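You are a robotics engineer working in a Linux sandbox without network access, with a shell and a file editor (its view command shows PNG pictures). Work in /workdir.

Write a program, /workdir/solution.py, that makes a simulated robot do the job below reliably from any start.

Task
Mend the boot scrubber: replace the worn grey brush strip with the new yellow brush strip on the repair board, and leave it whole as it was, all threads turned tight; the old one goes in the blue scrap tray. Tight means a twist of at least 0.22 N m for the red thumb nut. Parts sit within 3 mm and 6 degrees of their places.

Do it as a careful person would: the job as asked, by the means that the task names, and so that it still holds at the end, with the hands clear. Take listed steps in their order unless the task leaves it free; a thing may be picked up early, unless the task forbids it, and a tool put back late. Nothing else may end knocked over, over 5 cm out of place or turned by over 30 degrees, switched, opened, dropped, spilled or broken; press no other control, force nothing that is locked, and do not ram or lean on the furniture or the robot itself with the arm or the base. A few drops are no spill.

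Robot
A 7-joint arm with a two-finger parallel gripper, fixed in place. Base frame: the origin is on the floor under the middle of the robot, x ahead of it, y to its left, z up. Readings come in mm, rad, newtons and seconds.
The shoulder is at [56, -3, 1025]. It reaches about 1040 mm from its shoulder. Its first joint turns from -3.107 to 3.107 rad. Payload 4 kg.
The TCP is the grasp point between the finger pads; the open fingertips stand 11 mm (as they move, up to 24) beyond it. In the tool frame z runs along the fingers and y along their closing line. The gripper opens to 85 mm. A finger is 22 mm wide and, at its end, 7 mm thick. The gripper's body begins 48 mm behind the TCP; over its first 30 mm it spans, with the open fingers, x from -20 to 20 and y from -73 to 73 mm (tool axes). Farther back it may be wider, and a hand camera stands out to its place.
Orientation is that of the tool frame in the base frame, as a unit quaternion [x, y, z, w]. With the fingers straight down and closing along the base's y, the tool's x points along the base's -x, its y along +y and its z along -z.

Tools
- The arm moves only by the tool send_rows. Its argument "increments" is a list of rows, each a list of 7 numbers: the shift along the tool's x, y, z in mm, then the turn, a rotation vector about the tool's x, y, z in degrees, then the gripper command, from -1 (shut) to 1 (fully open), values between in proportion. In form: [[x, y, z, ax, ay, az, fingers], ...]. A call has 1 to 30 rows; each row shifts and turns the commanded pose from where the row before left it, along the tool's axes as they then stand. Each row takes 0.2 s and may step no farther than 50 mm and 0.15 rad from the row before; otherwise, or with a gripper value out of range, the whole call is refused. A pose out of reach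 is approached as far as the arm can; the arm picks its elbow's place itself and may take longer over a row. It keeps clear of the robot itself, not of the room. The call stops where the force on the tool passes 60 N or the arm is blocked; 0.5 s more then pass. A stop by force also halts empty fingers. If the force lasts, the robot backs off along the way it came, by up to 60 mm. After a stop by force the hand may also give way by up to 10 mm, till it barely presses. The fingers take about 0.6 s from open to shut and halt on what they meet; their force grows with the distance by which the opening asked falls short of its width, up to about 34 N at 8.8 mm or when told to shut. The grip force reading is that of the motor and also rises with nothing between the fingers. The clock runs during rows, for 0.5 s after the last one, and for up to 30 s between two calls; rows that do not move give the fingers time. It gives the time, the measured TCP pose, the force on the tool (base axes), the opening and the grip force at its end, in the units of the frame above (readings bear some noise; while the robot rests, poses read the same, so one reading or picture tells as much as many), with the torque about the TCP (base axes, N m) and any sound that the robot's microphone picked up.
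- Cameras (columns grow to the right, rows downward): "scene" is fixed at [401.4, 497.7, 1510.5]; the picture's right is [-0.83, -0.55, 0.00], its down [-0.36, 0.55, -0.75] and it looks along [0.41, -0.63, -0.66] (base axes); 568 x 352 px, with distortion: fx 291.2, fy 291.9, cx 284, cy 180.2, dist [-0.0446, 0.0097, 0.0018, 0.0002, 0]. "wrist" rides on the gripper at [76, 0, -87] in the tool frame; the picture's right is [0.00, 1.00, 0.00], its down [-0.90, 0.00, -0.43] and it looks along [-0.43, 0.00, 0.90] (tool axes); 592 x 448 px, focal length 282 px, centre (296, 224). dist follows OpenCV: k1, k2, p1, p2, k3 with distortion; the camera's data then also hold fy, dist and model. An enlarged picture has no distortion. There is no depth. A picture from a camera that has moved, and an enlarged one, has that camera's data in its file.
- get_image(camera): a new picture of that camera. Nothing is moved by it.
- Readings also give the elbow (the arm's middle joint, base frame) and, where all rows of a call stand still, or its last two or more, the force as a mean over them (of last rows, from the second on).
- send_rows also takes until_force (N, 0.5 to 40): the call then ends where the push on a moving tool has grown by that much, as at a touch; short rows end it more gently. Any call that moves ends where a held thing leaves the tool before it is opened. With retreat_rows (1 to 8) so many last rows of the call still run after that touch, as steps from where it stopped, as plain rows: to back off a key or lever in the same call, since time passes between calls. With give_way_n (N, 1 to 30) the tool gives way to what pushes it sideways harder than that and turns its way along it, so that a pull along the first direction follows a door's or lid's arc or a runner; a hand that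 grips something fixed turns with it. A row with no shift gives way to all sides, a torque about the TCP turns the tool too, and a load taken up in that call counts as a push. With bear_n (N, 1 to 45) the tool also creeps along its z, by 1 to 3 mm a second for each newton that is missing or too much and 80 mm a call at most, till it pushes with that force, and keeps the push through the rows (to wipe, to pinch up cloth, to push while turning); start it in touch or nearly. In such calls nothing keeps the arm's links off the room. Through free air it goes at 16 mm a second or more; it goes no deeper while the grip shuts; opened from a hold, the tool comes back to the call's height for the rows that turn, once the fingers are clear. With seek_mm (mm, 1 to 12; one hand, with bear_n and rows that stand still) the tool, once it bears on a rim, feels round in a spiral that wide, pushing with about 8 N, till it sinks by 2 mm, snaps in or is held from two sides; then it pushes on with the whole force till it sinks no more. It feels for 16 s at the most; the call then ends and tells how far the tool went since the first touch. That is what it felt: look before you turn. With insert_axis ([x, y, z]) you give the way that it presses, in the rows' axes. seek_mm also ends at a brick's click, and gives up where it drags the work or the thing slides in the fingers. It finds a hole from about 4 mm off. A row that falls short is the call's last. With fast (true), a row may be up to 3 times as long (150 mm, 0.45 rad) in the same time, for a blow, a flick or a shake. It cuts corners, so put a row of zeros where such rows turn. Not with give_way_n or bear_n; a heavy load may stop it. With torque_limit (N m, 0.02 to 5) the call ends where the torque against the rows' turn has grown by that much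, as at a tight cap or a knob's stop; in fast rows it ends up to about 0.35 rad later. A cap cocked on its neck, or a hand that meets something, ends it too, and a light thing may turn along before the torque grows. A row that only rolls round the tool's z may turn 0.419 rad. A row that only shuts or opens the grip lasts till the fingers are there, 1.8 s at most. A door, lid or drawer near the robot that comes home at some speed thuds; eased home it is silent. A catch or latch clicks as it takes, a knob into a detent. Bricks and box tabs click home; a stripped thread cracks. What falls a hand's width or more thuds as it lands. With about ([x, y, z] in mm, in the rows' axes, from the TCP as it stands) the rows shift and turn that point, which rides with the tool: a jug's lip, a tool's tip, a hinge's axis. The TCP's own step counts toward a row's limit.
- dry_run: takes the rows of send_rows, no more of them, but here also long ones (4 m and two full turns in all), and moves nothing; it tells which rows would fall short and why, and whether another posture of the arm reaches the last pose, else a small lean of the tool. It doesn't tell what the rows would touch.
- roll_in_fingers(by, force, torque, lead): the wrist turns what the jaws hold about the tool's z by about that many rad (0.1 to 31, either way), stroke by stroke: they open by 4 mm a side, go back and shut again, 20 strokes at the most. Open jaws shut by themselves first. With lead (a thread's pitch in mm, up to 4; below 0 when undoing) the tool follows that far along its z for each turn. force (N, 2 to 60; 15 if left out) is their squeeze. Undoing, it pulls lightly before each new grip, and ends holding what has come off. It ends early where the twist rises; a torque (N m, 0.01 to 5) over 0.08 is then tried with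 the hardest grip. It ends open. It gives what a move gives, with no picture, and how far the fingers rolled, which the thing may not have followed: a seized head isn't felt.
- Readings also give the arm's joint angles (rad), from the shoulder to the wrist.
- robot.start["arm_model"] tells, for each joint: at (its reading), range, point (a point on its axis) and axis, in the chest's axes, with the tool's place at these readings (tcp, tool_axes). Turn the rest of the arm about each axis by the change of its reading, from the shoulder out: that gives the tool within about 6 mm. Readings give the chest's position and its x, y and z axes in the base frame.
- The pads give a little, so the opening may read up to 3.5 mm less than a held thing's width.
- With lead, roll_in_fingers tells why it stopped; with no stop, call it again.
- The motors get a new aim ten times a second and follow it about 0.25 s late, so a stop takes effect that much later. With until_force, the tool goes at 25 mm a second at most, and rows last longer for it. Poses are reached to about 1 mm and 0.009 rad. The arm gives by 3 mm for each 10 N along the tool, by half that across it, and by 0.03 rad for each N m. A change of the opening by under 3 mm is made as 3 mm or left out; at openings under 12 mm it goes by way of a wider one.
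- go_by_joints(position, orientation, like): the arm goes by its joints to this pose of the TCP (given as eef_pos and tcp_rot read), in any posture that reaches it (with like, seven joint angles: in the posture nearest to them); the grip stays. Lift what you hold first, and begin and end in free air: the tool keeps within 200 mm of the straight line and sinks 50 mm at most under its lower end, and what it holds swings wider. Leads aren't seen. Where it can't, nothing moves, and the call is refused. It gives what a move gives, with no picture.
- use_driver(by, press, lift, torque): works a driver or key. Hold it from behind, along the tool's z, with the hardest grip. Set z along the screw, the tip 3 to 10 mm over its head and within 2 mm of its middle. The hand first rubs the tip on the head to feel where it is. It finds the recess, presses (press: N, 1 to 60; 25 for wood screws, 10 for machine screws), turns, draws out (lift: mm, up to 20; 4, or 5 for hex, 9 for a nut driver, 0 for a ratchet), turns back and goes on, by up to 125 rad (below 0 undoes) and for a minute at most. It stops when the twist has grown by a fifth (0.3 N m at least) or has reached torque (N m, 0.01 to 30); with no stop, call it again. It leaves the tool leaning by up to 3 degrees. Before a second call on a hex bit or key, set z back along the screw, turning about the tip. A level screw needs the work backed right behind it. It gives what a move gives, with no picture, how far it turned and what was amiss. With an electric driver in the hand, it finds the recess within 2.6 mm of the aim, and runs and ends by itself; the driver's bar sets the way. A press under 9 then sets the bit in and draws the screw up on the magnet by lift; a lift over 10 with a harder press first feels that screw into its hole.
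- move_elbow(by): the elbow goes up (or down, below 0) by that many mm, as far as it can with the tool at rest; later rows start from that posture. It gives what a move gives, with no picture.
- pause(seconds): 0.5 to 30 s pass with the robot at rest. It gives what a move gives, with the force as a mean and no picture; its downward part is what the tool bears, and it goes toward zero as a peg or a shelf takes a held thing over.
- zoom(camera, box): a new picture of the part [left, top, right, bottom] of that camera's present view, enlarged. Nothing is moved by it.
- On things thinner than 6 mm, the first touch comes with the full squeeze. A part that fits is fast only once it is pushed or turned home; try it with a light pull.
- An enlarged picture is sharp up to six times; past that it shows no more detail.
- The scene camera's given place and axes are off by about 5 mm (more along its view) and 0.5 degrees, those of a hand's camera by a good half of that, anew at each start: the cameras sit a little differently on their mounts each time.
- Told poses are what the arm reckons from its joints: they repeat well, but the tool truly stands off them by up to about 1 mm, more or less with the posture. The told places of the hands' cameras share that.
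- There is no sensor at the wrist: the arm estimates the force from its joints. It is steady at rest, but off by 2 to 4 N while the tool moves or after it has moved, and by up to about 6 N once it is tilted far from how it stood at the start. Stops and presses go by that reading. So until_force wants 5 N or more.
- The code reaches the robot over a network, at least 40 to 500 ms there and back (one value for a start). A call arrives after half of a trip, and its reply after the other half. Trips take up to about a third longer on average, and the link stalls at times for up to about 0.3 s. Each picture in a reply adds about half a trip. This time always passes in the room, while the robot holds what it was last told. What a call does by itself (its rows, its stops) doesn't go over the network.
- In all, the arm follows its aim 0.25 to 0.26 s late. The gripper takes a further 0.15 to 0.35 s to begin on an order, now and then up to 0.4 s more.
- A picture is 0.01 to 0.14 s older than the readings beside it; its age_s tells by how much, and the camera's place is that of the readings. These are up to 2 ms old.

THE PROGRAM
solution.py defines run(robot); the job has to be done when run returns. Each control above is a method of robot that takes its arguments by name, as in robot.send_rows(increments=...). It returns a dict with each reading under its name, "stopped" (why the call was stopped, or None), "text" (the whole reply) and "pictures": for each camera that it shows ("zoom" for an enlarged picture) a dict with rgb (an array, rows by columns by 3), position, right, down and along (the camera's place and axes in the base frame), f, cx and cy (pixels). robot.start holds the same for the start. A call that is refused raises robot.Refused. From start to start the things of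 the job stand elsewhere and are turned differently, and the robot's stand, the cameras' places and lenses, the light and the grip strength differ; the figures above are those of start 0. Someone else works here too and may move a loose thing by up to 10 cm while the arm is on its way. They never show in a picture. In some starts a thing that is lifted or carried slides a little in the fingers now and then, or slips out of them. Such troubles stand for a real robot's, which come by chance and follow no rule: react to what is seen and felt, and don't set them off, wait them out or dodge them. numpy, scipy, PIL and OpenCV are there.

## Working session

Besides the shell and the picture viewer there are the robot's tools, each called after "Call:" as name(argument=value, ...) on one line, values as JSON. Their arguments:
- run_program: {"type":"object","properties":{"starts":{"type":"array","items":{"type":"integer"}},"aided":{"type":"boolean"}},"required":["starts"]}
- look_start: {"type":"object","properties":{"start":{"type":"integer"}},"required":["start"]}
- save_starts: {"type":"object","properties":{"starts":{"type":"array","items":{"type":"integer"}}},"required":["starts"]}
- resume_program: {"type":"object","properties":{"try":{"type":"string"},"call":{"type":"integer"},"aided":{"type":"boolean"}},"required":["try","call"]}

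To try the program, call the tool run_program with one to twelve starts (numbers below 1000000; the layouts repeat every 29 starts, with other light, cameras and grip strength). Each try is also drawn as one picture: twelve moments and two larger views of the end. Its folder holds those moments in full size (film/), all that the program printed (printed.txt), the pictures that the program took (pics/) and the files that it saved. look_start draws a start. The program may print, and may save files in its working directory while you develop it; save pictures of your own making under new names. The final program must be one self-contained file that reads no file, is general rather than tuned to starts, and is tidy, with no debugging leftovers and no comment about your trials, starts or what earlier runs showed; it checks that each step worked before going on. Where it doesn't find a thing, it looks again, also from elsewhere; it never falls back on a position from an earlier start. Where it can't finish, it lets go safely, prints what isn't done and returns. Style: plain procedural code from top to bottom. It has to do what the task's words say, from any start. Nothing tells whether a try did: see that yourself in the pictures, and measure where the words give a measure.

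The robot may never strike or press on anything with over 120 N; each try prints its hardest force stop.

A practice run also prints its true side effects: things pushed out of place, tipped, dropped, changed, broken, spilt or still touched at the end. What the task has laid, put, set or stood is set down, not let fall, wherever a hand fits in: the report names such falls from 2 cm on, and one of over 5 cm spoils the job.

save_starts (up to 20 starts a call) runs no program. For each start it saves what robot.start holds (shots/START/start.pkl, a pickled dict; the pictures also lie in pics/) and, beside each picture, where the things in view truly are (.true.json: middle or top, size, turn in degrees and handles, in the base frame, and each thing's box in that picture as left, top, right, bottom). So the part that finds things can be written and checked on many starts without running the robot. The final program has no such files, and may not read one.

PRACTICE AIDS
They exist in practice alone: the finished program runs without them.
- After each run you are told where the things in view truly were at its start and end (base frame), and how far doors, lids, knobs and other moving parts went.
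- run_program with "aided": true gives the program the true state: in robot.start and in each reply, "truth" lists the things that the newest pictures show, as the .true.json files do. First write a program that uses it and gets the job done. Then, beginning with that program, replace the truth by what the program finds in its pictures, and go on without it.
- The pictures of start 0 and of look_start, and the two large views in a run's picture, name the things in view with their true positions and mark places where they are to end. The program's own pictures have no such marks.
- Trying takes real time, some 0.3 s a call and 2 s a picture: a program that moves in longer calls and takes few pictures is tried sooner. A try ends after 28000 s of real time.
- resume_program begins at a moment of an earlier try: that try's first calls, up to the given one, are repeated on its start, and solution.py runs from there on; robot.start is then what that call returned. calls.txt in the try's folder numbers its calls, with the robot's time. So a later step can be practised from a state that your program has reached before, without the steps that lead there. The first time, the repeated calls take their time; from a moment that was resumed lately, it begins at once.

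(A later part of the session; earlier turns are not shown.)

```bash
cd /workdir && ls && wc -l core.py && sed -n 1,330p core.py
```

```text
__pycache__
aided.py
core.py
devwrap.py
dump.py
ed.py
lib.py
loc.py
mk.py
mk.sh
off.py
pics
reg.py
runs
rv.sh
sheet.py
shots
solution.py
start0
summ.py
tmp
tv.sh
vis.py
1407 core.py
"""Mend the boot scrubber: swap its worn brush strip for the new one.

Both thumb nuts and both side brushes come off and are set down on the board, the worn strip goes
into the scrap tray, the new one into its slot, and the side brushes and nuts go back on.

Lengths are in mm, angles in degrees, and poses are 4x4 matrices. A part's axes start in the middle
of its top face, x along its length and z up. The frame's axes start on the board under its middle,
with y running from stud to stud.
"""
from itertools import combinations, islice, product
from types import SimpleNamespace

import cv2
import numpy as np
from scipy.optimize import least_squares, minimize
from scipy.spatial.transform import Rotation

UP = np.array([0.0, 0.0, 1.0])

# The scrubber; heights are above the board.
STUD_Y = 95.0
SLOTS_X = (-81.0, -27.0, 27.0, 81.0)
PLATE_TOP, LUG_TOP, STRIP_TOP, WALL_TOP, BRUSH_TOP, STUD_TOP, NUT_TOP = 8.0, 13.0, 26.0, 42.0, 98.0, 107.0, 115.3
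BOARD_HALF, BOARD_THICKNESS, TRAY_FLOOR = (190.0, 340.0), 9.0, 4.0
THREAD_PITCH = 1.0
THREAD_LENGTH = 5.2     # how far a nut runs from the thread's start down to its seat
TWIST_LIMIT = 0.33      # N m: the 0.22 asked for, with a margin for the noise of the reading

# The robot.
WRIST_BEHIND_TCP, WRIST_REACH = 310.0, 734.0
ELBOW_UP = [0, 0.6, 0, 1.2, 0, 1.3, 0]
LOOKOUTS = [(600, -80), (560, 200), (520, -340), (420, -80), (700, 0)]
LOOKOUT_HEIGHT = 1100.0
NUT_DROPS = (200.0, 480.0)  # how far below the camera the nuts may be at a lookout
TRAVEL_HEIGHT = 158.0   # of the TCP above the board: the fingertips clear the whole scrubber
HALF_STROKE = 120.0     # the wrist turns a nut this far to either side of its middle

# How far a fit may move a pose: along, then about, its x, y and z.
FLAT = np.array([20, 20, 0, 0, 0, 20])
LYING = np.array([20, 20, 2, 0, 0, 20])
LOOSE = np.array([20, 20, 20, 0, 10, 20])
PINCHED = np.array([20, 20, 20, 0, 10, 0.5])
ROUND = np.array([20, 20, 40, 10, 10, 0])

# The ways that a part can rest, as turns from upright; each group is a quarter turn from the one before.
STANCES = [[(0, 0, 0)], [(0, 90, 0), (0, -90, 0)], [(90, 0, 0), (-90, 0, 0), (180, 0, 0)]]


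# ---------------------------------------------------------------- geometry

def pose_at(position, yaw=0.0):
    pose = np.eye(4)
    pose[:3, :3] = Rotation.from_euler("z", yaw, degrees=True).as_matrix()
    pose[:3, 3] = position
    return pose


def moved(pose, change):
    """The pose shifted along and then turned about its own axes."""
    step = pose_at(change[:3])
    step[:3, :3] = Rotation.from_rotvec(np.array(change[3:], float), degrees=True).as_matrix()
    return pose @ step


def turned(rotation):
    return moved(np.eye(4), (0, 0, 0, *rotation))


def raised(pose, height):
    return pose_at(height * UP) @ pose


def backed(tool, distance):
    return tool @ pose_at(-distance * UP)


def apply(pose, points):
    return np.asarray(points, float) @ pose[:3, :3].T + pose[:3, 3]


def wrap(angle):
    return (angle + 180) % 360 - 180


def yaw_of(pose):
    return np.degrees(np.arctan2(pose[1, 0], pose[0, 0]))


def tilt_of(pose):
    return np.degrees(np.arccos(min(abs(pose[2, 2]), 1.0)))


def level(pose):
    return pose_at(pose[:3, 3], yaw_of(pose))


def apart(first, second, length=0.0):
    """The largest distance between two poses, over a bar of this length along their x."""
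    ends = [(-length / 2, 0, 0), (length / 2, 0, 0)]
    return np.linalg.norm(apply(first, ends) - apply(second, ends), axis=1).max()


def hand_over(pose, lean=0.0, roll=0.0):
    """A tool pose that points down at this one, its camera towards +x and leaning back."""
    return moved(moved(moved(pose, (0, 0, 0, roll, 0, 0)), (0, 0, 0, 0, -lean, 0)), (0, 0, 0, 180, 0, 0))


def circle(radius, count):
    angles = 2 * np.pi * np.arange(count) / count
    return radius * np.column_stack([np.cos(angles), np.sin(angles), 0 * angles])


def fingertip(opening):
    """How far beyond the TCP the fingers end."""
    return 24 - 13 * (opening / 85) ** 2.6


def hand_points(opening, width):
    """Points on the fingers, body, camera and wrist of a hand about to close on this width."""
    inner = opening / 2
    fingers = [((-11, 11), (inner, inner + 8 + 0.32 * rise), fingertip(width) - rise) for rise in range(0, 40, 6)]
    body = [((-20, 20), (inner, inner + 34), -30), ((-20, 20), (0, inner + 34), -48), ((-46, 82), (0, 14), -68)]
    hand = [(x, side * y, z) for xs, ys, z in fingers + body for side in (-1, 1)
            for x in np.linspace(*xs, 2 + int(np.ptp(xs) / 7)) for y in np.linspace(*ys, 2 + int(np.ptp(ys) / 7))]
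    wrist = [circle(40 if z > -130 else 52, 12) + z * UP for z in range(-90, -370, -20)]
    return np.vstack([hand, *wrist, list(product([95], (-45, 0, 45), (-100, -140, -180)))])


def corners(thing):
    """The outermost points of a thing, in its own axes."""
    if thing.kind == "nut":
        return np.vstack([circle(xs[1], 24) + z * UP for _, xs, _, zs in thing.boxes for z in zs])
    return np.vstack([list(product(*box)) for _, *box in thing.boxes]).astype(float)


def room_for(points, things):
    """Each point's distance from the nearest of the things; below 0 inside one."""
    room = np.full(points.shape[:-1], np.inf)
    for thing in things:
        local = np.moveaxis(apply(np.linalg.inv(thing.pose), points), -1, 0)
        for _, *box in thing.boxes:
            beyond = np.stack([np.maximum(low - values, values - high) for values, (low, high) in zip(local, box)])
            distance = np.linalg.norm(np.maximum(beyond, 0), axis=0) + np.minimum(beyond.max(axis=0), 0)
            room = np.minimum(room, distance)
    return room


# ---------------------------------------------------------------- models of the things
# boxes: what a thing is made of, as (colour, range of x, of y, of z); a nut's are rounded about z.
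# turns: the turns about z that leave it as it was.
# pinches: where it can be gripped however it lies, as (pose with y from pad to pad, width).
# stencil: patches of its top view, as (colour, range of x, range of y, weight).
# edges: runs of outline, as (shade that falls outwards, points, outward directions, one-sided).

def straight_edge(shade, start, end, outward, count, one_sided=True):
    return shade, np.linspace(start, end, count), np.tile(np.array(outward, float), (count, 1)), one_sided


def dark_spot_edges(radius):
    return [("r", radius * arc, -arc, False) for arc in np.split(circle(1.0, 48), 6)]


def slab_edges(shade, half_x, half_y):
    ends = [((side * half_x, 4 - half_y, 0), (side * half_x, half_y - 4, 0), (side, 0, 0), 12) for side in (-1, 1)]
    sides = [((6 - half_x, side * half_y, 0), (half_x - 6, side * half_y, 0), (0, side, 0), 45) for side in (-1, 1)]
    return [straight_edge(shade, *run) for run in ends + sides]


def mirrored(colour, xs, ys, rest):
    """A box or a patch, and its twin across the middle."""
    return [(colour, xs, ys, rest), (colour, (-xs[1], -xs[0]), (-ys[1], -ys[0]), rest)]


def pinches_along(half_length, ways):
    """Pinches at intervals along a bar, each way given as (y, z, turn about x, width)."""
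    return [(pose_at((x, y, z)) @ turned((turn, 0, 0)), width)
            for x in np.linspace(-half_length, half_length, 7) for y, z, turn, width in ways]


def new_nut(name, seat, rest):
    return SimpleNamespace(
        name=name, kind="nut", seat=seat, rest=rest, pose=None, length=0, width=34, height=17,
        boxes=[("red", (-17, 17), (-17, 17), (-9, 0)), ("red", (-8, 8), (-8, 8), (-17, 0)),
               ("black", (-3.3, 3.3), (-3.3, 3.3), (-17.1, 0.1))],
        turns=range(0, 360, 15), pinches=[(pose_at(z * UP), 34) for z in (-4.5, -7)],
        stencil=[("dark", (-2.2, 2.2), (-2.2, 2.2), 2), ("dark", (-7, 7), (-7, 7), -1), ("red", (-11, 11), (-11, 11), 2)]
        + mirrored("red", (-8, 8), (23, 27), -0.3),
        edges=dark_spot_edges(3.345), yaws=[0], rise=9, opening=46, lean=0)


def new_side_brush(name, seat, rest):
    return SimpleNamespace(
        name=name, kind="brush", seat=seat, rest=rest, pose=None, length=200, width=30, height=72,
        boxes=[("wood", (-100, 100), (-15, 15), (-72, 0)), ("black", (-89, 89), (15, 35), (-52, -27))],
        turns=[0], pinches=pinches_along(80, [(0, -10, 0, 30), (0, -64, 0, 30), (0, -36, 90, 72)]),
        stencil=[("wood", (-97, 97), (-12, 12), 3), ("dark", (-80, 80), (18, 24), 2), ("dark", (-2, 2), (-2, 2), 0.5),
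                 ("wood", (-97, 97), (-24, -18), -0.5)] + mirrored("wood", (104, 114), (-12, 12), -1),
        edges=slab_edges("tan", 100, 15), yaws=range(0, 360, 4), rise=9, opening=44, lean=15)


def new_strip(name, seat, bristles="yellow"):
    stencil = [("yellow", (-68, 68), (-9, 9), 1.5 if bristles == "yellow" else -1.5), ("wood", (-68, 68), (-9, 9), -1)]
    return SimpleNamespace(
        name=name, kind="strip", seat=seat, rest=pose_at((-45, -290, 0)), pose=None, length=220, width=36, height=18,
        boxes=[("wood", (-110, 110), (-18, 18), (-18, 0)), (bristles, (-68, 68), (-13, 13), (0, 20))],
        turns=[0, 180], pinches=pinches_along(96, [(0, -9, 0, 36), (0, -9, 90, 18)]) + pinches_along(54, [(0, 1, 90, 38)]),
        stencil=stencil + mirrored("wood", (84, 107), (-15, 15), 1.5) + mirrored("wood", (114, 122), (-15, 15), -0.7)
        + mirrored("wood", (-105, 105), (22, 28), -0.7),
        edges=slab_edges("tan", 110, 18), yaws=range(0, 180, 4), rise=12, opening=42, lean=20)


def new_tray():
    return SimpleNamespace(
        name="scrap tray", kind="tray", seat=None, pose=None, length=270, width=85, height=30,
        boxes=[("blue", (-135, 135), (-42.5, 42.5), (-30, TRAY_FLOOR - 30))]
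        + mirrored("blue", (-135, 135), (39.5, 42.5), (-30, 0)) + mirrored("blue", (132, 135), (-42.5, 42.5), (-30, 0)),
        stencil=mirrored("blue", (-132, 132), (28, 40), 1) + mirrored("blue", (120, 132), (-40, 40), 1)
        + mirrored("blue", (-132, 132), (46, 56), -1) + mirrored("blue", (139, 149), (-40, 40), -1),
        edges=slab_edges("b-r", 135, 42.5), yaws=range(0, 180, 3))


def new_frame(pose):
    walls = [straight_edge("g-r", (-104, side * y, WALL_TOP), (104, side * y, WALL_TOP), (0, side * out, 0), 30, out > 0)
             for side in (-1, 1) for y, out in ((115, 1), (111, -1))]
    stencil = [patch for x in SLOTS_X for patch in
               mirrored("wood", (x - 15, x + 15), (84, 107), 1) + mirrored("wood", (x + 21, x + 33), (84, 107), -0.5)
               + [("wood", (x - 9, x + 9), (-68, 68), -0.5)]] + mirrored("wood", (-100, 100), (114, 124), -2)
    return SimpleNamespace(
        name="scrubber frame", kind="frame", pose=pose, edges=walls, stencil=stencil,
        boxes=[("black", (-108, 108), (-115, 115), (0, PLATE_TOP))]
        + mirrored("black", (-108, 108), (111, 115), (0, WALL_TOP))
        + mirrored("black", (-3, 3), (STUD_Y - 3, STUD_Y + 3), (0, STUD_TOP)))


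def new_board():
    x, y = BOARD_HALF
    stencil = [patch for weight, inset in ((1, 24), (-1, -4)) for patch in
               mirrored("board", (-x, x), (y - inset, y - inset + 20), weight)
               + mirrored("board", (x - inset, x - inset + 20), (-y, y), weight)]
    return SimpleNamespace(name="repair board", kind="board", pose=None, stencil=stencil,
                           boxes=[("board", (-x, x), (-y, y), (-BOARD_THICKNESS, 0))])


# ---------------------------------------------------------------- pictures

def ramp(values, low, high):
    return np.clip((values - low) / (high - low), 0, 1)


def camera_pose(picture):
    pose = pose_at(picture["position"])
    pose[:3, :3] = Rotation.from_matrix(np.column_stack([picture[k] for k in ("right", "down", "along")])).as_matrix()
    return pose


def white_of(rgb):
    """The colour of the bright, nearly grey part of a picture."""
    pixels = rgb.reshape(-1, 3).astype(float)
    total = pixels.sum(axis=1)
    bright = pixels[total >= np.median(total)]
    tint = np.ptp(bright, axis=1) / np.maximum(bright.sum(axis=1), 1)
    return np.maximum(np.median(bright[tint <= np.percentile(tint, 70)], axis=0), 1)


def make_view(job, picture):
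    """A picture as colour layers (0 to 1) for searching and shades in linear light for edges."""
    r, g, b = cv2.split((picture["rgb"] / job.white).astype(np.float32))
    total = r + g + b + 0.15
    warmth, redness = (r - b) / total, (r - g) / total
    layers = {
        "wood": ramp(warmth, 0.07, 0.12) * ramp(warmth, 0.32, 0.26) * ramp(redness, 0.2, 0.15) * ramp(total, 1.1, 1.6),
        "red": ramp(np.minimum(redness, (r - 2 * g + b) / total), 0.07, 0.12),
        "blue": ramp(warmth, -0.1, -0.2),
        "yellow": ramp((g - b) / total, 0.11, 0.16),
        "dark": ramp(total, 1.2, 0.85),
        "board": ramp(np.abs(warmth) + np.abs(redness), 0.09, 0.05) * ramp(total, 1.6, 2.0),
    }
    layers["black"] = layers["dark"] * (1 - layers["yellow"])
    r, g, b = r ** 2.2, g ** 2.2, b ** 2.2
    layers.update({"r": r, "tan": np.clip((r - b) / 2, 0, np.maximum(g - b, 0)), "b-r": b - r, "g-r": 2 * (g - r)})

    centre = np.array([picture["cx"], picture["cy"]]) - 0.5
    across, down = np.meshgrid((np.arange(r.shape[1]) - centre[0]) / picture["f"],
                               (np.arange(r.shape[0]) - centre[1]) / picture["f"])
    beside = np.abs(across) - 0.0037 * job.reply["opening"] - 0.018
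    hand = (beside > 0) & (down > 0.1 + 0.55 * np.maximum(beside - 0.16, 0)) | (down > 0.66)
    layers["seen"] = (~hand).astype(np.float32)
    told = camera_pose(picture)
    return SimpleNamespace(told=told, camera=moved(told, job.mount), f=picture["f"], centre=centre, layers=layers)


def look(job, target=None, radius=0.0):
    """The hand camera's whole view, or an enlargement round a point."""
    height, width = job.wrist["rgb"].shape[:2]
    box = [0, 0, width, height]
    if target is not None:
        x, y, depth = apply(np.linalg.inv(moved(tool_pose(job) @ job.camera_in_tool, job.mount)), target)
        scale = job.wrist["f"] / max(depth, 50)
        half = np.array([width / height, 1]) * np.clip(radius * scale, 38, height / 2)
        middle = np.clip([job.wrist["cx"] + x * scale, job.wrist["cy"] + y * scale], half, [width, height] - half)
        box = [int(round(v)) for v in (*(middle - half), *(middle + half))]
    return make_view(job, job.robot.zoom(camera="wrist", box=box)["pictures"]["zoom"])


def project(view, points):
    local = (points - view.camera[:3, 3]) @ view.camera[:3, :3]
    return local[..., :2] / np.maximum(local[..., 2:], 1.0) * view.f + view.centre


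def ray_through(view, pixel):
    """The line of sight through a pixel, scaled to fall by 1 mm."""
    ray = view.camera[:3, :3] @ np.append((pixel - view.centre) / view.f, 1.0)
    return ray / abs(ray[2])


def sample(view, layer, pixels):
    return cv2.remap(view.layers[layer], pixels.astype(np.float32), None, cv2.INTER_LINEAR)


def hide(view, things):
    """Marks what lies behind these things as unseen."""
    for thing in things:
        for _, *box in thing.boxes:
            points = apply(thing.pose, list(product(*[(low - 2, high + 2) for low, high in box])))
            hull = cv2.convexHull(np.clip(project(view, points), -9999, 9999).astype(np.int32))
            cv2.fillConvexPoly(view.layers["seen"], hull, 0.0)
    return view


def plan_grid(centre, radius, cell):
```

```bash
cd /workdir && sed -n 330,720p core.py
```

```text
def plan_grid(centre, radius, cell):
    steps = np.arange(-round(radius / cell), round(radius / cell) + 1) * cell
    x, y = np.meshgrid(steps, steps, indexing="ij")
    return np.dstack([x, y, 0 * x]) + centre


def search(view, stencil, centre, radius, yaws, cell, taken=()):
    """The level pose near the centre at which the stencil matches best, and its score (up to 1)."""
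    size = max(np.hypot(np.abs(xs).max(), np.abs(ys).max()) for _, xs, ys, _ in stencil)
    size, radius = cell * np.ceil(size / cell), cell * np.ceil(radius / cell)
    pixels = project(view, plan_grid(centre, radius + size, cell))
    plans = {colour: (2 * sample(view, colour, pixels) - 1) * sample(view, "seen", pixels)
             for colour in {patch[0] for patch in stencil}}
    spots = plan_grid(centre, radius, cell)
    barred = sum(2.0 * (np.linalg.norm(spots[..., :2] - place[:2], axis=-1) < 25) for place in taken)
    best = (pose_at(centre), -1.0)
    for yaw in yaws:
        x, y, _ = np.moveaxis(plan_grid(0, size, cell) @ pose_at(0, yaw)[:3, :3], -1, 0)
        kernels = {colour: np.zeros(x.shape, np.float32) for colour in plans}
        for colour, xs, ys, weight in stencil:
            patch = (x >= xs[0]) & (x <= xs[1]) & (y >= ys[0]) & (y <= ys[1])
            kernels[colour] += weight * patch / patch.sum()
        scores = sum(cv2.matchTemplate(plans[colour], kernels[colour], cv2.TM_CCORR) for colour in plans)
        scores = scores / sum(abs(patch[3]) for patch in stencil) - barred
        top = np.unravel_index(np.argmax(scores), scores.shape)
        if scores[top] > best[1]:
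            best = (pose_at(spots[top], yaw), float(scores[top]))
    return best


def steepest_line(fall):
    """The column in each row that lies on the straight line of most fall, nearer ones preferred."""
    rows, columns = np.arange(len(fall)), np.arange(fall.shape[1])
    lines = np.linspace(*np.meshgrid(columns, columns), len(fall)).reshape(len(fall), -1).round().astype(int)
    votes = np.sqrt(np.maximum(fall, 0)) * (1 - 0.2 * np.abs(columns / columns.mean() - 1))
    line = lines[:, np.argmax(votes[rows[:, None], lines].sum(axis=0))]
    return np.argmax(fall * (np.abs(columns - line[:, None]) <= 3), axis=1)


def trace_edges(view, edges, pose, reach):
    """Looks across each visible run of an outline for the fall of its shade.

    A row holds the model's point (3), the pixel found (2), the mm that a pixel's step means
    across the edge (2), whether the fall was sharp, and the point's share of its run.
    """
    rows = [np.zeros((0, 9))]
    for shade, points, outward, one_sided in edges:
        world, ways = apply(pose, points), outward @ pose[:3, :3].T
        pixels = project(view, world)
        along = project(view, world + np.cross(pose[:3, 2], ways)) - pixels
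        normal = along[:, ::-1] * [1, -1] / np.maximum(np.linalg.norm(along, axis=1, keepdims=True), 1e-6)
        scale = np.sum((project(view, world + ways) - pixels) * normal, axis=1)
        normal, scale = normal * np.sign(scale)[:, None], np.maximum(np.abs(scale), 1e-3)
        visible = sample(view, "seen", np.stack([pixels, pixels + 4 * normal], axis=1)).min(axis=1) > 0.9
        if one_sided:
            visible &= np.sum((view.camera[:3, 3] - world) * ways, axis=1) < 1.0
        if visible.sum() < 3:
            continue
        span = np.ceil(min(reach * np.median(scale), 60)) + 4
        offsets = np.arange(-span, span + 0.1, 0.5)
        across = pixels[:, None] + offsets[:, None] * normal[:, None]
        profile = np.mean([sample(view, shade, across + shift * along[:, None]) for shift in (-0.4, 0, 0.4)], axis=0)
        profile = cv2.GaussianBlur(profile, (9, 1), 1.6)
        fall = (profile[:, :-6] - profile[:, 6:]) * visible[:, None]
        peak = steepest_line(fall[:, 1:-1]) + 1
        before, at, after = (fall[np.arange(len(peak)), peak + k] for k in (-1, 0, 1))
        place = offsets[peak + 3] + 0.25 * (before - after) / np.minimum(before - 2 * at + after, -1e-6)
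        sharp = (at > 0.008 + 0.2 * np.abs(profile[np.arange(len(peak)), peak])) & (at >= before) & (at >= after)
        rows.append(np.column_stack([points, pixels + place[:, None] * normal, normal / scale[:, None], sharp,
                                     np.full(len(points), 1 / len(points))])[visible])
    return np.vstack(rows)


def fit_edges(view, edges, guess, reach, freedom):
    """The pose near the guess that lays the outline on the picture, and the share that agrees."""
    change = np.zeros(6)
    pixel = np.linalg.norm(guess[:3, 3] - view.camera[:3, 3]) / view.f
    for width in (reach, reach / 2, min(reach / 2, 0.8)):
        traced = trace_edges(view, edges, moved(guess, change * freedom), width)
        found = traced[traced[:, 7] > 0]
        spread = max(width / 4, 0.6 * pixel)

        def misses(trial):
            pixels = project(view, apply(moved(guess, trial * freedom), found[:, :3]))
            return np.sum((pixels - found[:, 3:5]) * found[:, 5:7], axis=1)

        change = least_squares(lambda trial: np.append(spread * np.arctan(misses(trial) / spread), 0.2 * trial),
                               change).x
    agree = np.abs(misses(change)) < max(min(reach / 5, 0.7), 1.2 * pixel)
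    return moved(guess, change * freedom), found[agree, 8].sum() / max(traced[:, 8].sum(), 1.5)


# ---------------------------------------------------------------- moving the arm

def tool_pose(job):
    pose = pose_at(job.reply["eef_pos"])
    pose[:3, :3] = Rotation.from_quat(job.reply["tcp_rot"]).as_matrix()
    return pose


def heading(job, tool):
    """How far the wrist is rolled from its middle at this tool pose."""
    away = tool[:2, 3] - job.shoulder[:2]
    return wrap(yaw_of(tool) - np.degrees(np.arctan2(away[1], away[0])))


def can_reach(job, tool):
    return np.linalg.norm(backed(tool, WRIST_BEHIND_TCP)[:3, 3] - job.shoulder) <= WRIST_REACH


def within_reach(job, tool):
    """The tool pose, leant back just enough for the wrist to get there."""
    tool = tool.copy()
    sideways = np.cross(tool[:3, 3] - job.shoulder, UP)
    lean = Rotation.from_rotvec(0.25 * sideways / np.linalg.norm(sideways), degrees=True).as_matrix()
    for _ in range(120):
        if can_reach(job, tool):
            break
        tool[:3, :3] = lean @ tool[:3, :3]
    return tool


def send(job, steps, **options):
    """Sends rows and tells whether they were stopped. Raises LookupError if the load is lost."""
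    rows = [[*map(float, step), job.fingers] for step in steps]
    for first in range(0, len(rows), 30):
        job.reply = job.robot.send_rows(increments=rows[first:first + 30], **options)
        if job.held:
            job.held.pose = tool_pose(job) @ job.in_hand
            if job.reply["opening"] < job.gripped - 6:
                part, job.held = job.held, None
                raise LookupError(f"the {part.name} slipped out of the fingers")
        if job.reply["stopped"]:
            return True
    return False


def path(job, start, goal, step=35.0, turn_step=7.5):
    """Tool poses on the straight way to the goal, rolling the way that the wrist allows."""
    turn = start[:3, :3].T @ goal[:3, :3]
    twist = np.degrees(np.arctan2(turn[1, 0] - turn[0, 1], turn[0, 0] + turn[1, 1]))
    swing = Rotation.from_matrix(turn @ pose_at(0, -twist)[:3, :3]).as_rotvec(degrees=True)
    twist += 360 * round((heading(job, start) - heading(job, goal) - twist) / 360)
    shift = start[:3, :3].T @ (goal[:3, 3] - start[:3, 3])
    count = 1 + int(max(np.linalg.norm(shift) / step, np.hypot(np.linalg.norm(swing), twist) / turn_step))
    return [moved(start, [*shift * t, *swing * t]) @ pose_at(0, twist * t) for t in np.linspace(0, 1, count + 1)]


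def steps_along(poses):
    hops = [np.linalg.inv(before) @ after for before, after in zip(poses, poses[1:])]
    return [[*hop[:3, 3], *Rotation.from_matrix(hop[:3, :3]).as_rotvec(degrees=True)] for hop in hops]


def go(job, goal, step=35.0, **options):
    """Moves the tool straight to the goal and tells whether it was stopped."""
    return send(job, steps_along(path(job, tool_pose(job), within_reach(job, goal), step)) + [np.zeros(6)], **options)


def settle(job, goal, tolerance=0.6):
    """Takes out most of the little by which the joints have missed a goal."""
    for _ in range(3):
        miss = np.linalg.inv(tool_pose(job)) @ within_reach(job, goal)
        turn = Rotation.from_matrix(miss[:3, :3]).as_rotvec(degrees=True)
        if np.hypot(*miss[:2, 3]) < tolerance and abs(miss[2, 3]) < 1.2 and np.abs(turn).max() < 0.6 * tolerance:
            return
        send(job, [np.append(0.6 * miss[:3, 3], 0.5 * turn), np.zeros(6)])


def lower(job, goal, force=8.0):
    """Feels its way down to the goal and returns how far above it the tool has stopped."""
    for _ in range(5):
        before = job.reply["eef_pos"][2]
        if not go(job, goal, step=5.0, until_force=force) or before - job.reply["eef_pos"][2] < 1:
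            break
    return job.reply["eef_pos"][2] - goal[2, 3]


def feel_in(job):
    """Bears lightly on the rim that the held part has met and feels round for the hole."""
    send(job, [np.zeros(6)] * 2, bear_n=7, seek_mm=4, insert_axis=(-tool_pose(job)[2, :3]).tolist())


def travel_height(job, tools):
    """The TCP's height at which the hand and its load, turned like these poses, pass over everything."""
    load = np.zeros((1, 3)) if job.held is None else apply(job.in_hand, corners(job.held))
    hang = max(26, -min((load @ tool[2, :3]).min() for tool in tools))
    top = max(apply(thing.pose, corners(thing))[:, 2].max() for thing in others(job, job.held))
    return max(job.frame.pose[2, 3] + TRAVEL_HEIGHT, top + 17 + hang)


def rise(job, height=None):
    tool = tool_pose(job)
    gap = (height or travel_height(job, [tool])) - tool[2, 3]
    if gap > 3:
        go(job, raised(tool, gap), step=12.0 if job.held else 25.0)


def travel(job, goal):
    """Goes up and over to the goal, or to the travel height above it."""
    height = travel_height(job, path(job, tool_pose(job), goal))
    rise(job, height)
    if go(job, raised(goal, max(height - goal[2, 3], 0)), step=30.0):
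        raise RuntimeError(f"the arm was stopped on its way: {job.reply['stopped']}")


def set_fingers(job, opening):
    job.fingers = float(np.clip(opening / 42.5 - 1, -1, 1))
    send(job, [np.zeros(6)])


def roll(job, angle, lead=0.0, step=23.0, **options):
    """Rolls the tool, clockwise from above, following a thread of this lead."""
    count = 1 + int(abs(angle) / step)
    return send(job, [[0, 0, lead * angle / 360 / count, 0, 0, angle / count]] * count, **options)


# ---------------------------------------------------------------- finding things

def others(job, part):
    return [job.frame] + [other for other in job.parts if other is not part and other.pose is not None]


def seat_of(job, part):
    return job.frame.pose @ part.seat


def on_seat(job, part):
    """Whether the part is at, or straight above, its place in the scrubber."""
    return part.seat is not None and np.linalg.norm((part.pose - seat_of(job, part))[:2, 3]) < 5


def turned_like(part, pose, reference):
    """Of the two ways round that a strip or the tray can be read, the one nearer the reference."""
    flip = part.kind != "brush" and abs(wrap(yaw_of(pose) - yaw_of(reference))) > 90
    return pose @ pose_at(0, 180) if flip else pose


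def measure(job, part, guess, freedom=LOOSE):
    """The part's exact pose if it is within a few mm of the guess, else None."""
    if part.kind == "nut":
        view = look(job, guess[:3, 3], 20)
        pose, score = search(view, part.stencil, guess[:3, 3], 12, [0], 0.5)
        pose, share = fit_edges(view, part.edges, pose, 1.5, ROUND)
        return pose if score > 0.25 and share > 0.8 else None
    view = hide(look(job), [job.held] if job.held not in (None, part) else [])
    pose, share = fit_edges(view, part.edges, guess, 5.0, LYING if part.kind == "tray" else freedom)
    return pose if share > 0.7 else None


def spot(job, part, view, centre, radius):
    """Searches a view for the part, on the board or at its seat's height; None if it isn't there."""
    taken = [other.pose[:3, 3] for other in others(job, part) if other.kind == part.kind]
    heights = [part.height] + ([] if part.seat is None else [part.seat[2, 3]])
    cell = 1.0 if part.kind == "nut" else 2.0
    matches = [search(view, part.stencil, np.append(centre[:2], job.frame.pose[2, 3] + height), radius, part.yaws,
                      cell, taken) for height in heights]
    pose, score = max(matches, key=lambda match: match[1])
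    if score < 0.35:
        return None
    if part.kind == "nut":
        return measure(job, part, pose)
    pose, share = fit_edges(view, part.edges, pose, 5.0, LYING)
    return pose if share > 0.55 else None


def viewpoints(job, near):
    """Tool poses that look down on a place, first from close by and then from farther round."""
    for back, aside, height in ((50, 0, 200), (70, 0, 270), (70, 110, 270), (70, -110, 270), (170, 0, 270)):
        place = pose_at(np.append(near[:2], job.frame.pose[2, 3] + height), yaw_of(job.frame.pose))
        yield hand_over(place @ pose_at((-back, aside, 0)), lean=20)


def find(job, part):
    """Looks for the part round the place where it was last seen, then all over the board."""
    places = [apply(job.frame.pose, (-25, y, 0)) for y in (210, -210)]
    tries = [(tool, place) for tools in zip(*[viewpoints(job, place) for place in places])
             for tool, place in zip(tools, places)]
    if part.pose is not None:
        tries = [(tool, part.pose[:3, 3]) for tool in viewpoints(job, part.pose[:3, 3])] + tries[2:6]
    for tool, place in tries:
        travel(job, tool)
        pose = spot(job, part, hide(look(job), [job.held] if job.held else []), place, 200)
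        if pose is not None:
            part.pose = turned_like(part, pose, job.frame.pose)
            return
    raise LookupError(f"the {part.name} isn't standing anywhere in sight")


def shift_frame(job, pose):
    """Takes a new pose of the frame, which carries along whatever sits in it."""
    for part in job.parts:
        if part.pose is not None and part is not job.held and on_seat(job, part):
            part.pose = pose @ np.linalg.inv(job.frame.pose) @ part.pose
    job.frame.pose = pose


def measure_frame(job):
    """Fits the open frame's walls and strips in a new picture; tells whether they were there."""
    covers = [part for part in job.parts if part is job.held or part.kind == "brush"]
    edges = job.frame.edges + [(shade, apply(strip.seat, points), outward @ strip.seat[:3, :3].T, one_sided)
                               for strip in job.strips if strip is not job.held and on_seat(job, strip)
                               for shade, points, outward, one_sided in strip.edges]
    pose, share = fit_edges(hide(look(job), covers), edges, job.frame.pose, 3.0, FLAT)
    if share > 0.6:
        shift_frame(job, pose)
    return share > 0.6


def find_frame(job):
    """Finds the frame again, by a side brush that sits on it or else by its strips."""
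    mounted = [part for part in job.brushes if part is not job.held and on_seat(job, part)]
    if mounted:
        brush = mounted[0]
        riders = [(part, np.linalg.inv(job.frame.pose) @ part.pose) for part in job.parts
                  if part is not job.held and part.pose is not None and on_seat(job, part)]
        find(job, brush)
        job.frame.pose = pose_at(np.append(apply(brush.pose, np.linalg.inv(brush.seat)[:3, 3])[:2], job.frame.pose[2, 3]),
                                 yaw_of(brush.pose) - yaw_of(brush.seat))
        for part, place in riders:
            part.pose = job.frame.pose @ place
        return
    for tool in viewpoints(job, job.frame.pose[:3, 3]):
        travel(job, tool)
        view = hide(look(job), [job.held] if job.held else [])
        pose, score = search(view, job.frame.stencil, apply(job.frame.pose, STRIP_TOP * UP), 140,
                             yaw_of(job.frame.pose) + np.arange(-45, 46, 1.5), 2.0)
        if score > 0.3:
            shift_frame(job, raised(pose, -STRIP_TOP))
            if measure_frame(job):
                return
    raise RuntimeError("the scrubber's frame can't be found")


def nut_pair(view):
    """The tops of two round red things of a nut's size that stand a stud spacing apart."""
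    _, _, stats, centres = cv2.connectedComponentsWithStats((view.layers["red"] > 0.9).astype(np.uint8))
    blobs = [(ray_through(view, centre), 2 * np.sqrt(area / np.pi)) for (_, _, w, h, area), centre in zip(stats, centres)
             if area > 60 and area > 0.6 * w * h and max(w, h) < 1.5 * min(w, h)]
    best, least = None, 0.25
    for (first, first_size), (second, second_size) in combinations(blobs, 2):
        drop = 2 * STUD_Y / np.linalg.norm(first - second)
        sizes = [size / view.f * drop * (ray @ view.camera[:3, 2]) for ray, size in ((first, first_size), (second, second_size))]
        misfit = np.abs(np.array(sizes) / 35 - 1).max()
        if misfit < least and NUT_DROPS[0] < drop < NUT_DROPS[1]:
            best, least = [view.camera[:3, 3] + drop * ray for ray in (first, second)], misfit
    return best


def frame_from_nuts(job, tops):
    """The frame's pose, with its x pointing away from the robot."""
    middle, span = np.mean(tops, axis=0), tops[1] - tops[0]
    pose = pose_at(middle - NUT_TOP * UP, np.degrees(np.arctan2(span[1], span[0])) - 90)
    return pose if abs(heading(job, pose)) <= 90 else pose @ pose_at(0, 180)


def lay_out(job, pose):
    """Sets up the model of the whole scrubber at this pose of its frame."""
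    job.frame = new_frame(pose)
    job.nuts = [new_nut("right thumb nut", pose_at((0, -STUD_Y, NUT_TOP)), pose_at((-30, -145, 0))),
                new_nut("left thumb nut", pose_at((0, STUD_Y, NUT_TOP)), pose_at((-142, STUD_Y, 0)))]
    job.brushes = [new_side_brush("right side brush", pose_at((0, -STUD_Y, BRUSH_TOP)), pose_at((-40, -210, 0))),
                   new_side_brush("left side brush", pose_at((0, STUD_Y, BRUSH_TOP), 180), pose_at((-165, -45, 0), -90))]
    job.strips = [new_strip("strip", pose_at((x, 0, STRIP_TOP), 90)) for x in SLOTS_X]
    job.parts = job.nuts + job.brushes + job.strips
    for part in job.parts:
        part.pose = seat_of(job, part)


def sight_scrubber(job, x, y):
    """Looks from high over a place for two thumb nuts on two side brushes."""
    tool = hand_over(pose_at((x, y, LOOKOUT_HEIGHT)), lean=20)
    job.reply = job.robot.go_by_joints(position=tool[:3, 3].tolist(), like=ELBOW_UP,
                                       orientation=Rotation.from_matrix(tool[:3, :3]).as_quat().tolist())
    job.white = white_of(job.robot.get_image(camera="wrist")["pictures"]["wrist"]["rgb"])
    view = look(job)
    tops = nut_pair(view)
    if tops is None:
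        return False
    lay_out(job, frame_from_nuts(job, tops))
    return all(search(view, brush.stencil, brush.pose[:3, 3], 8, [yaw_of(brush.pose)], 2.0)[1] > 0.2
               for brush in job.brushes)


def calibrate(job):
    """Finds how the hand camera truly sits, from views of both nuts' holes from near and far."""
    sightings = []
    for index, nut in enumerate(job.nuts):
        inward = -np.sign(nut.seat[1, 3])
        for back, aside, height, turn, lean in ((50, 130, 170, 0, 20), (50, 0, 170, 0, 20), (0, 0, 60, 0, 22),
                                                (0, 0, 35, 80, 0), (0, 0, 35, -80, 0), (25, 0, 40, 0, 0)):
            place = pose_at(nut.pose[:3, 3], yaw_of(job.frame.pose) + turn)
```

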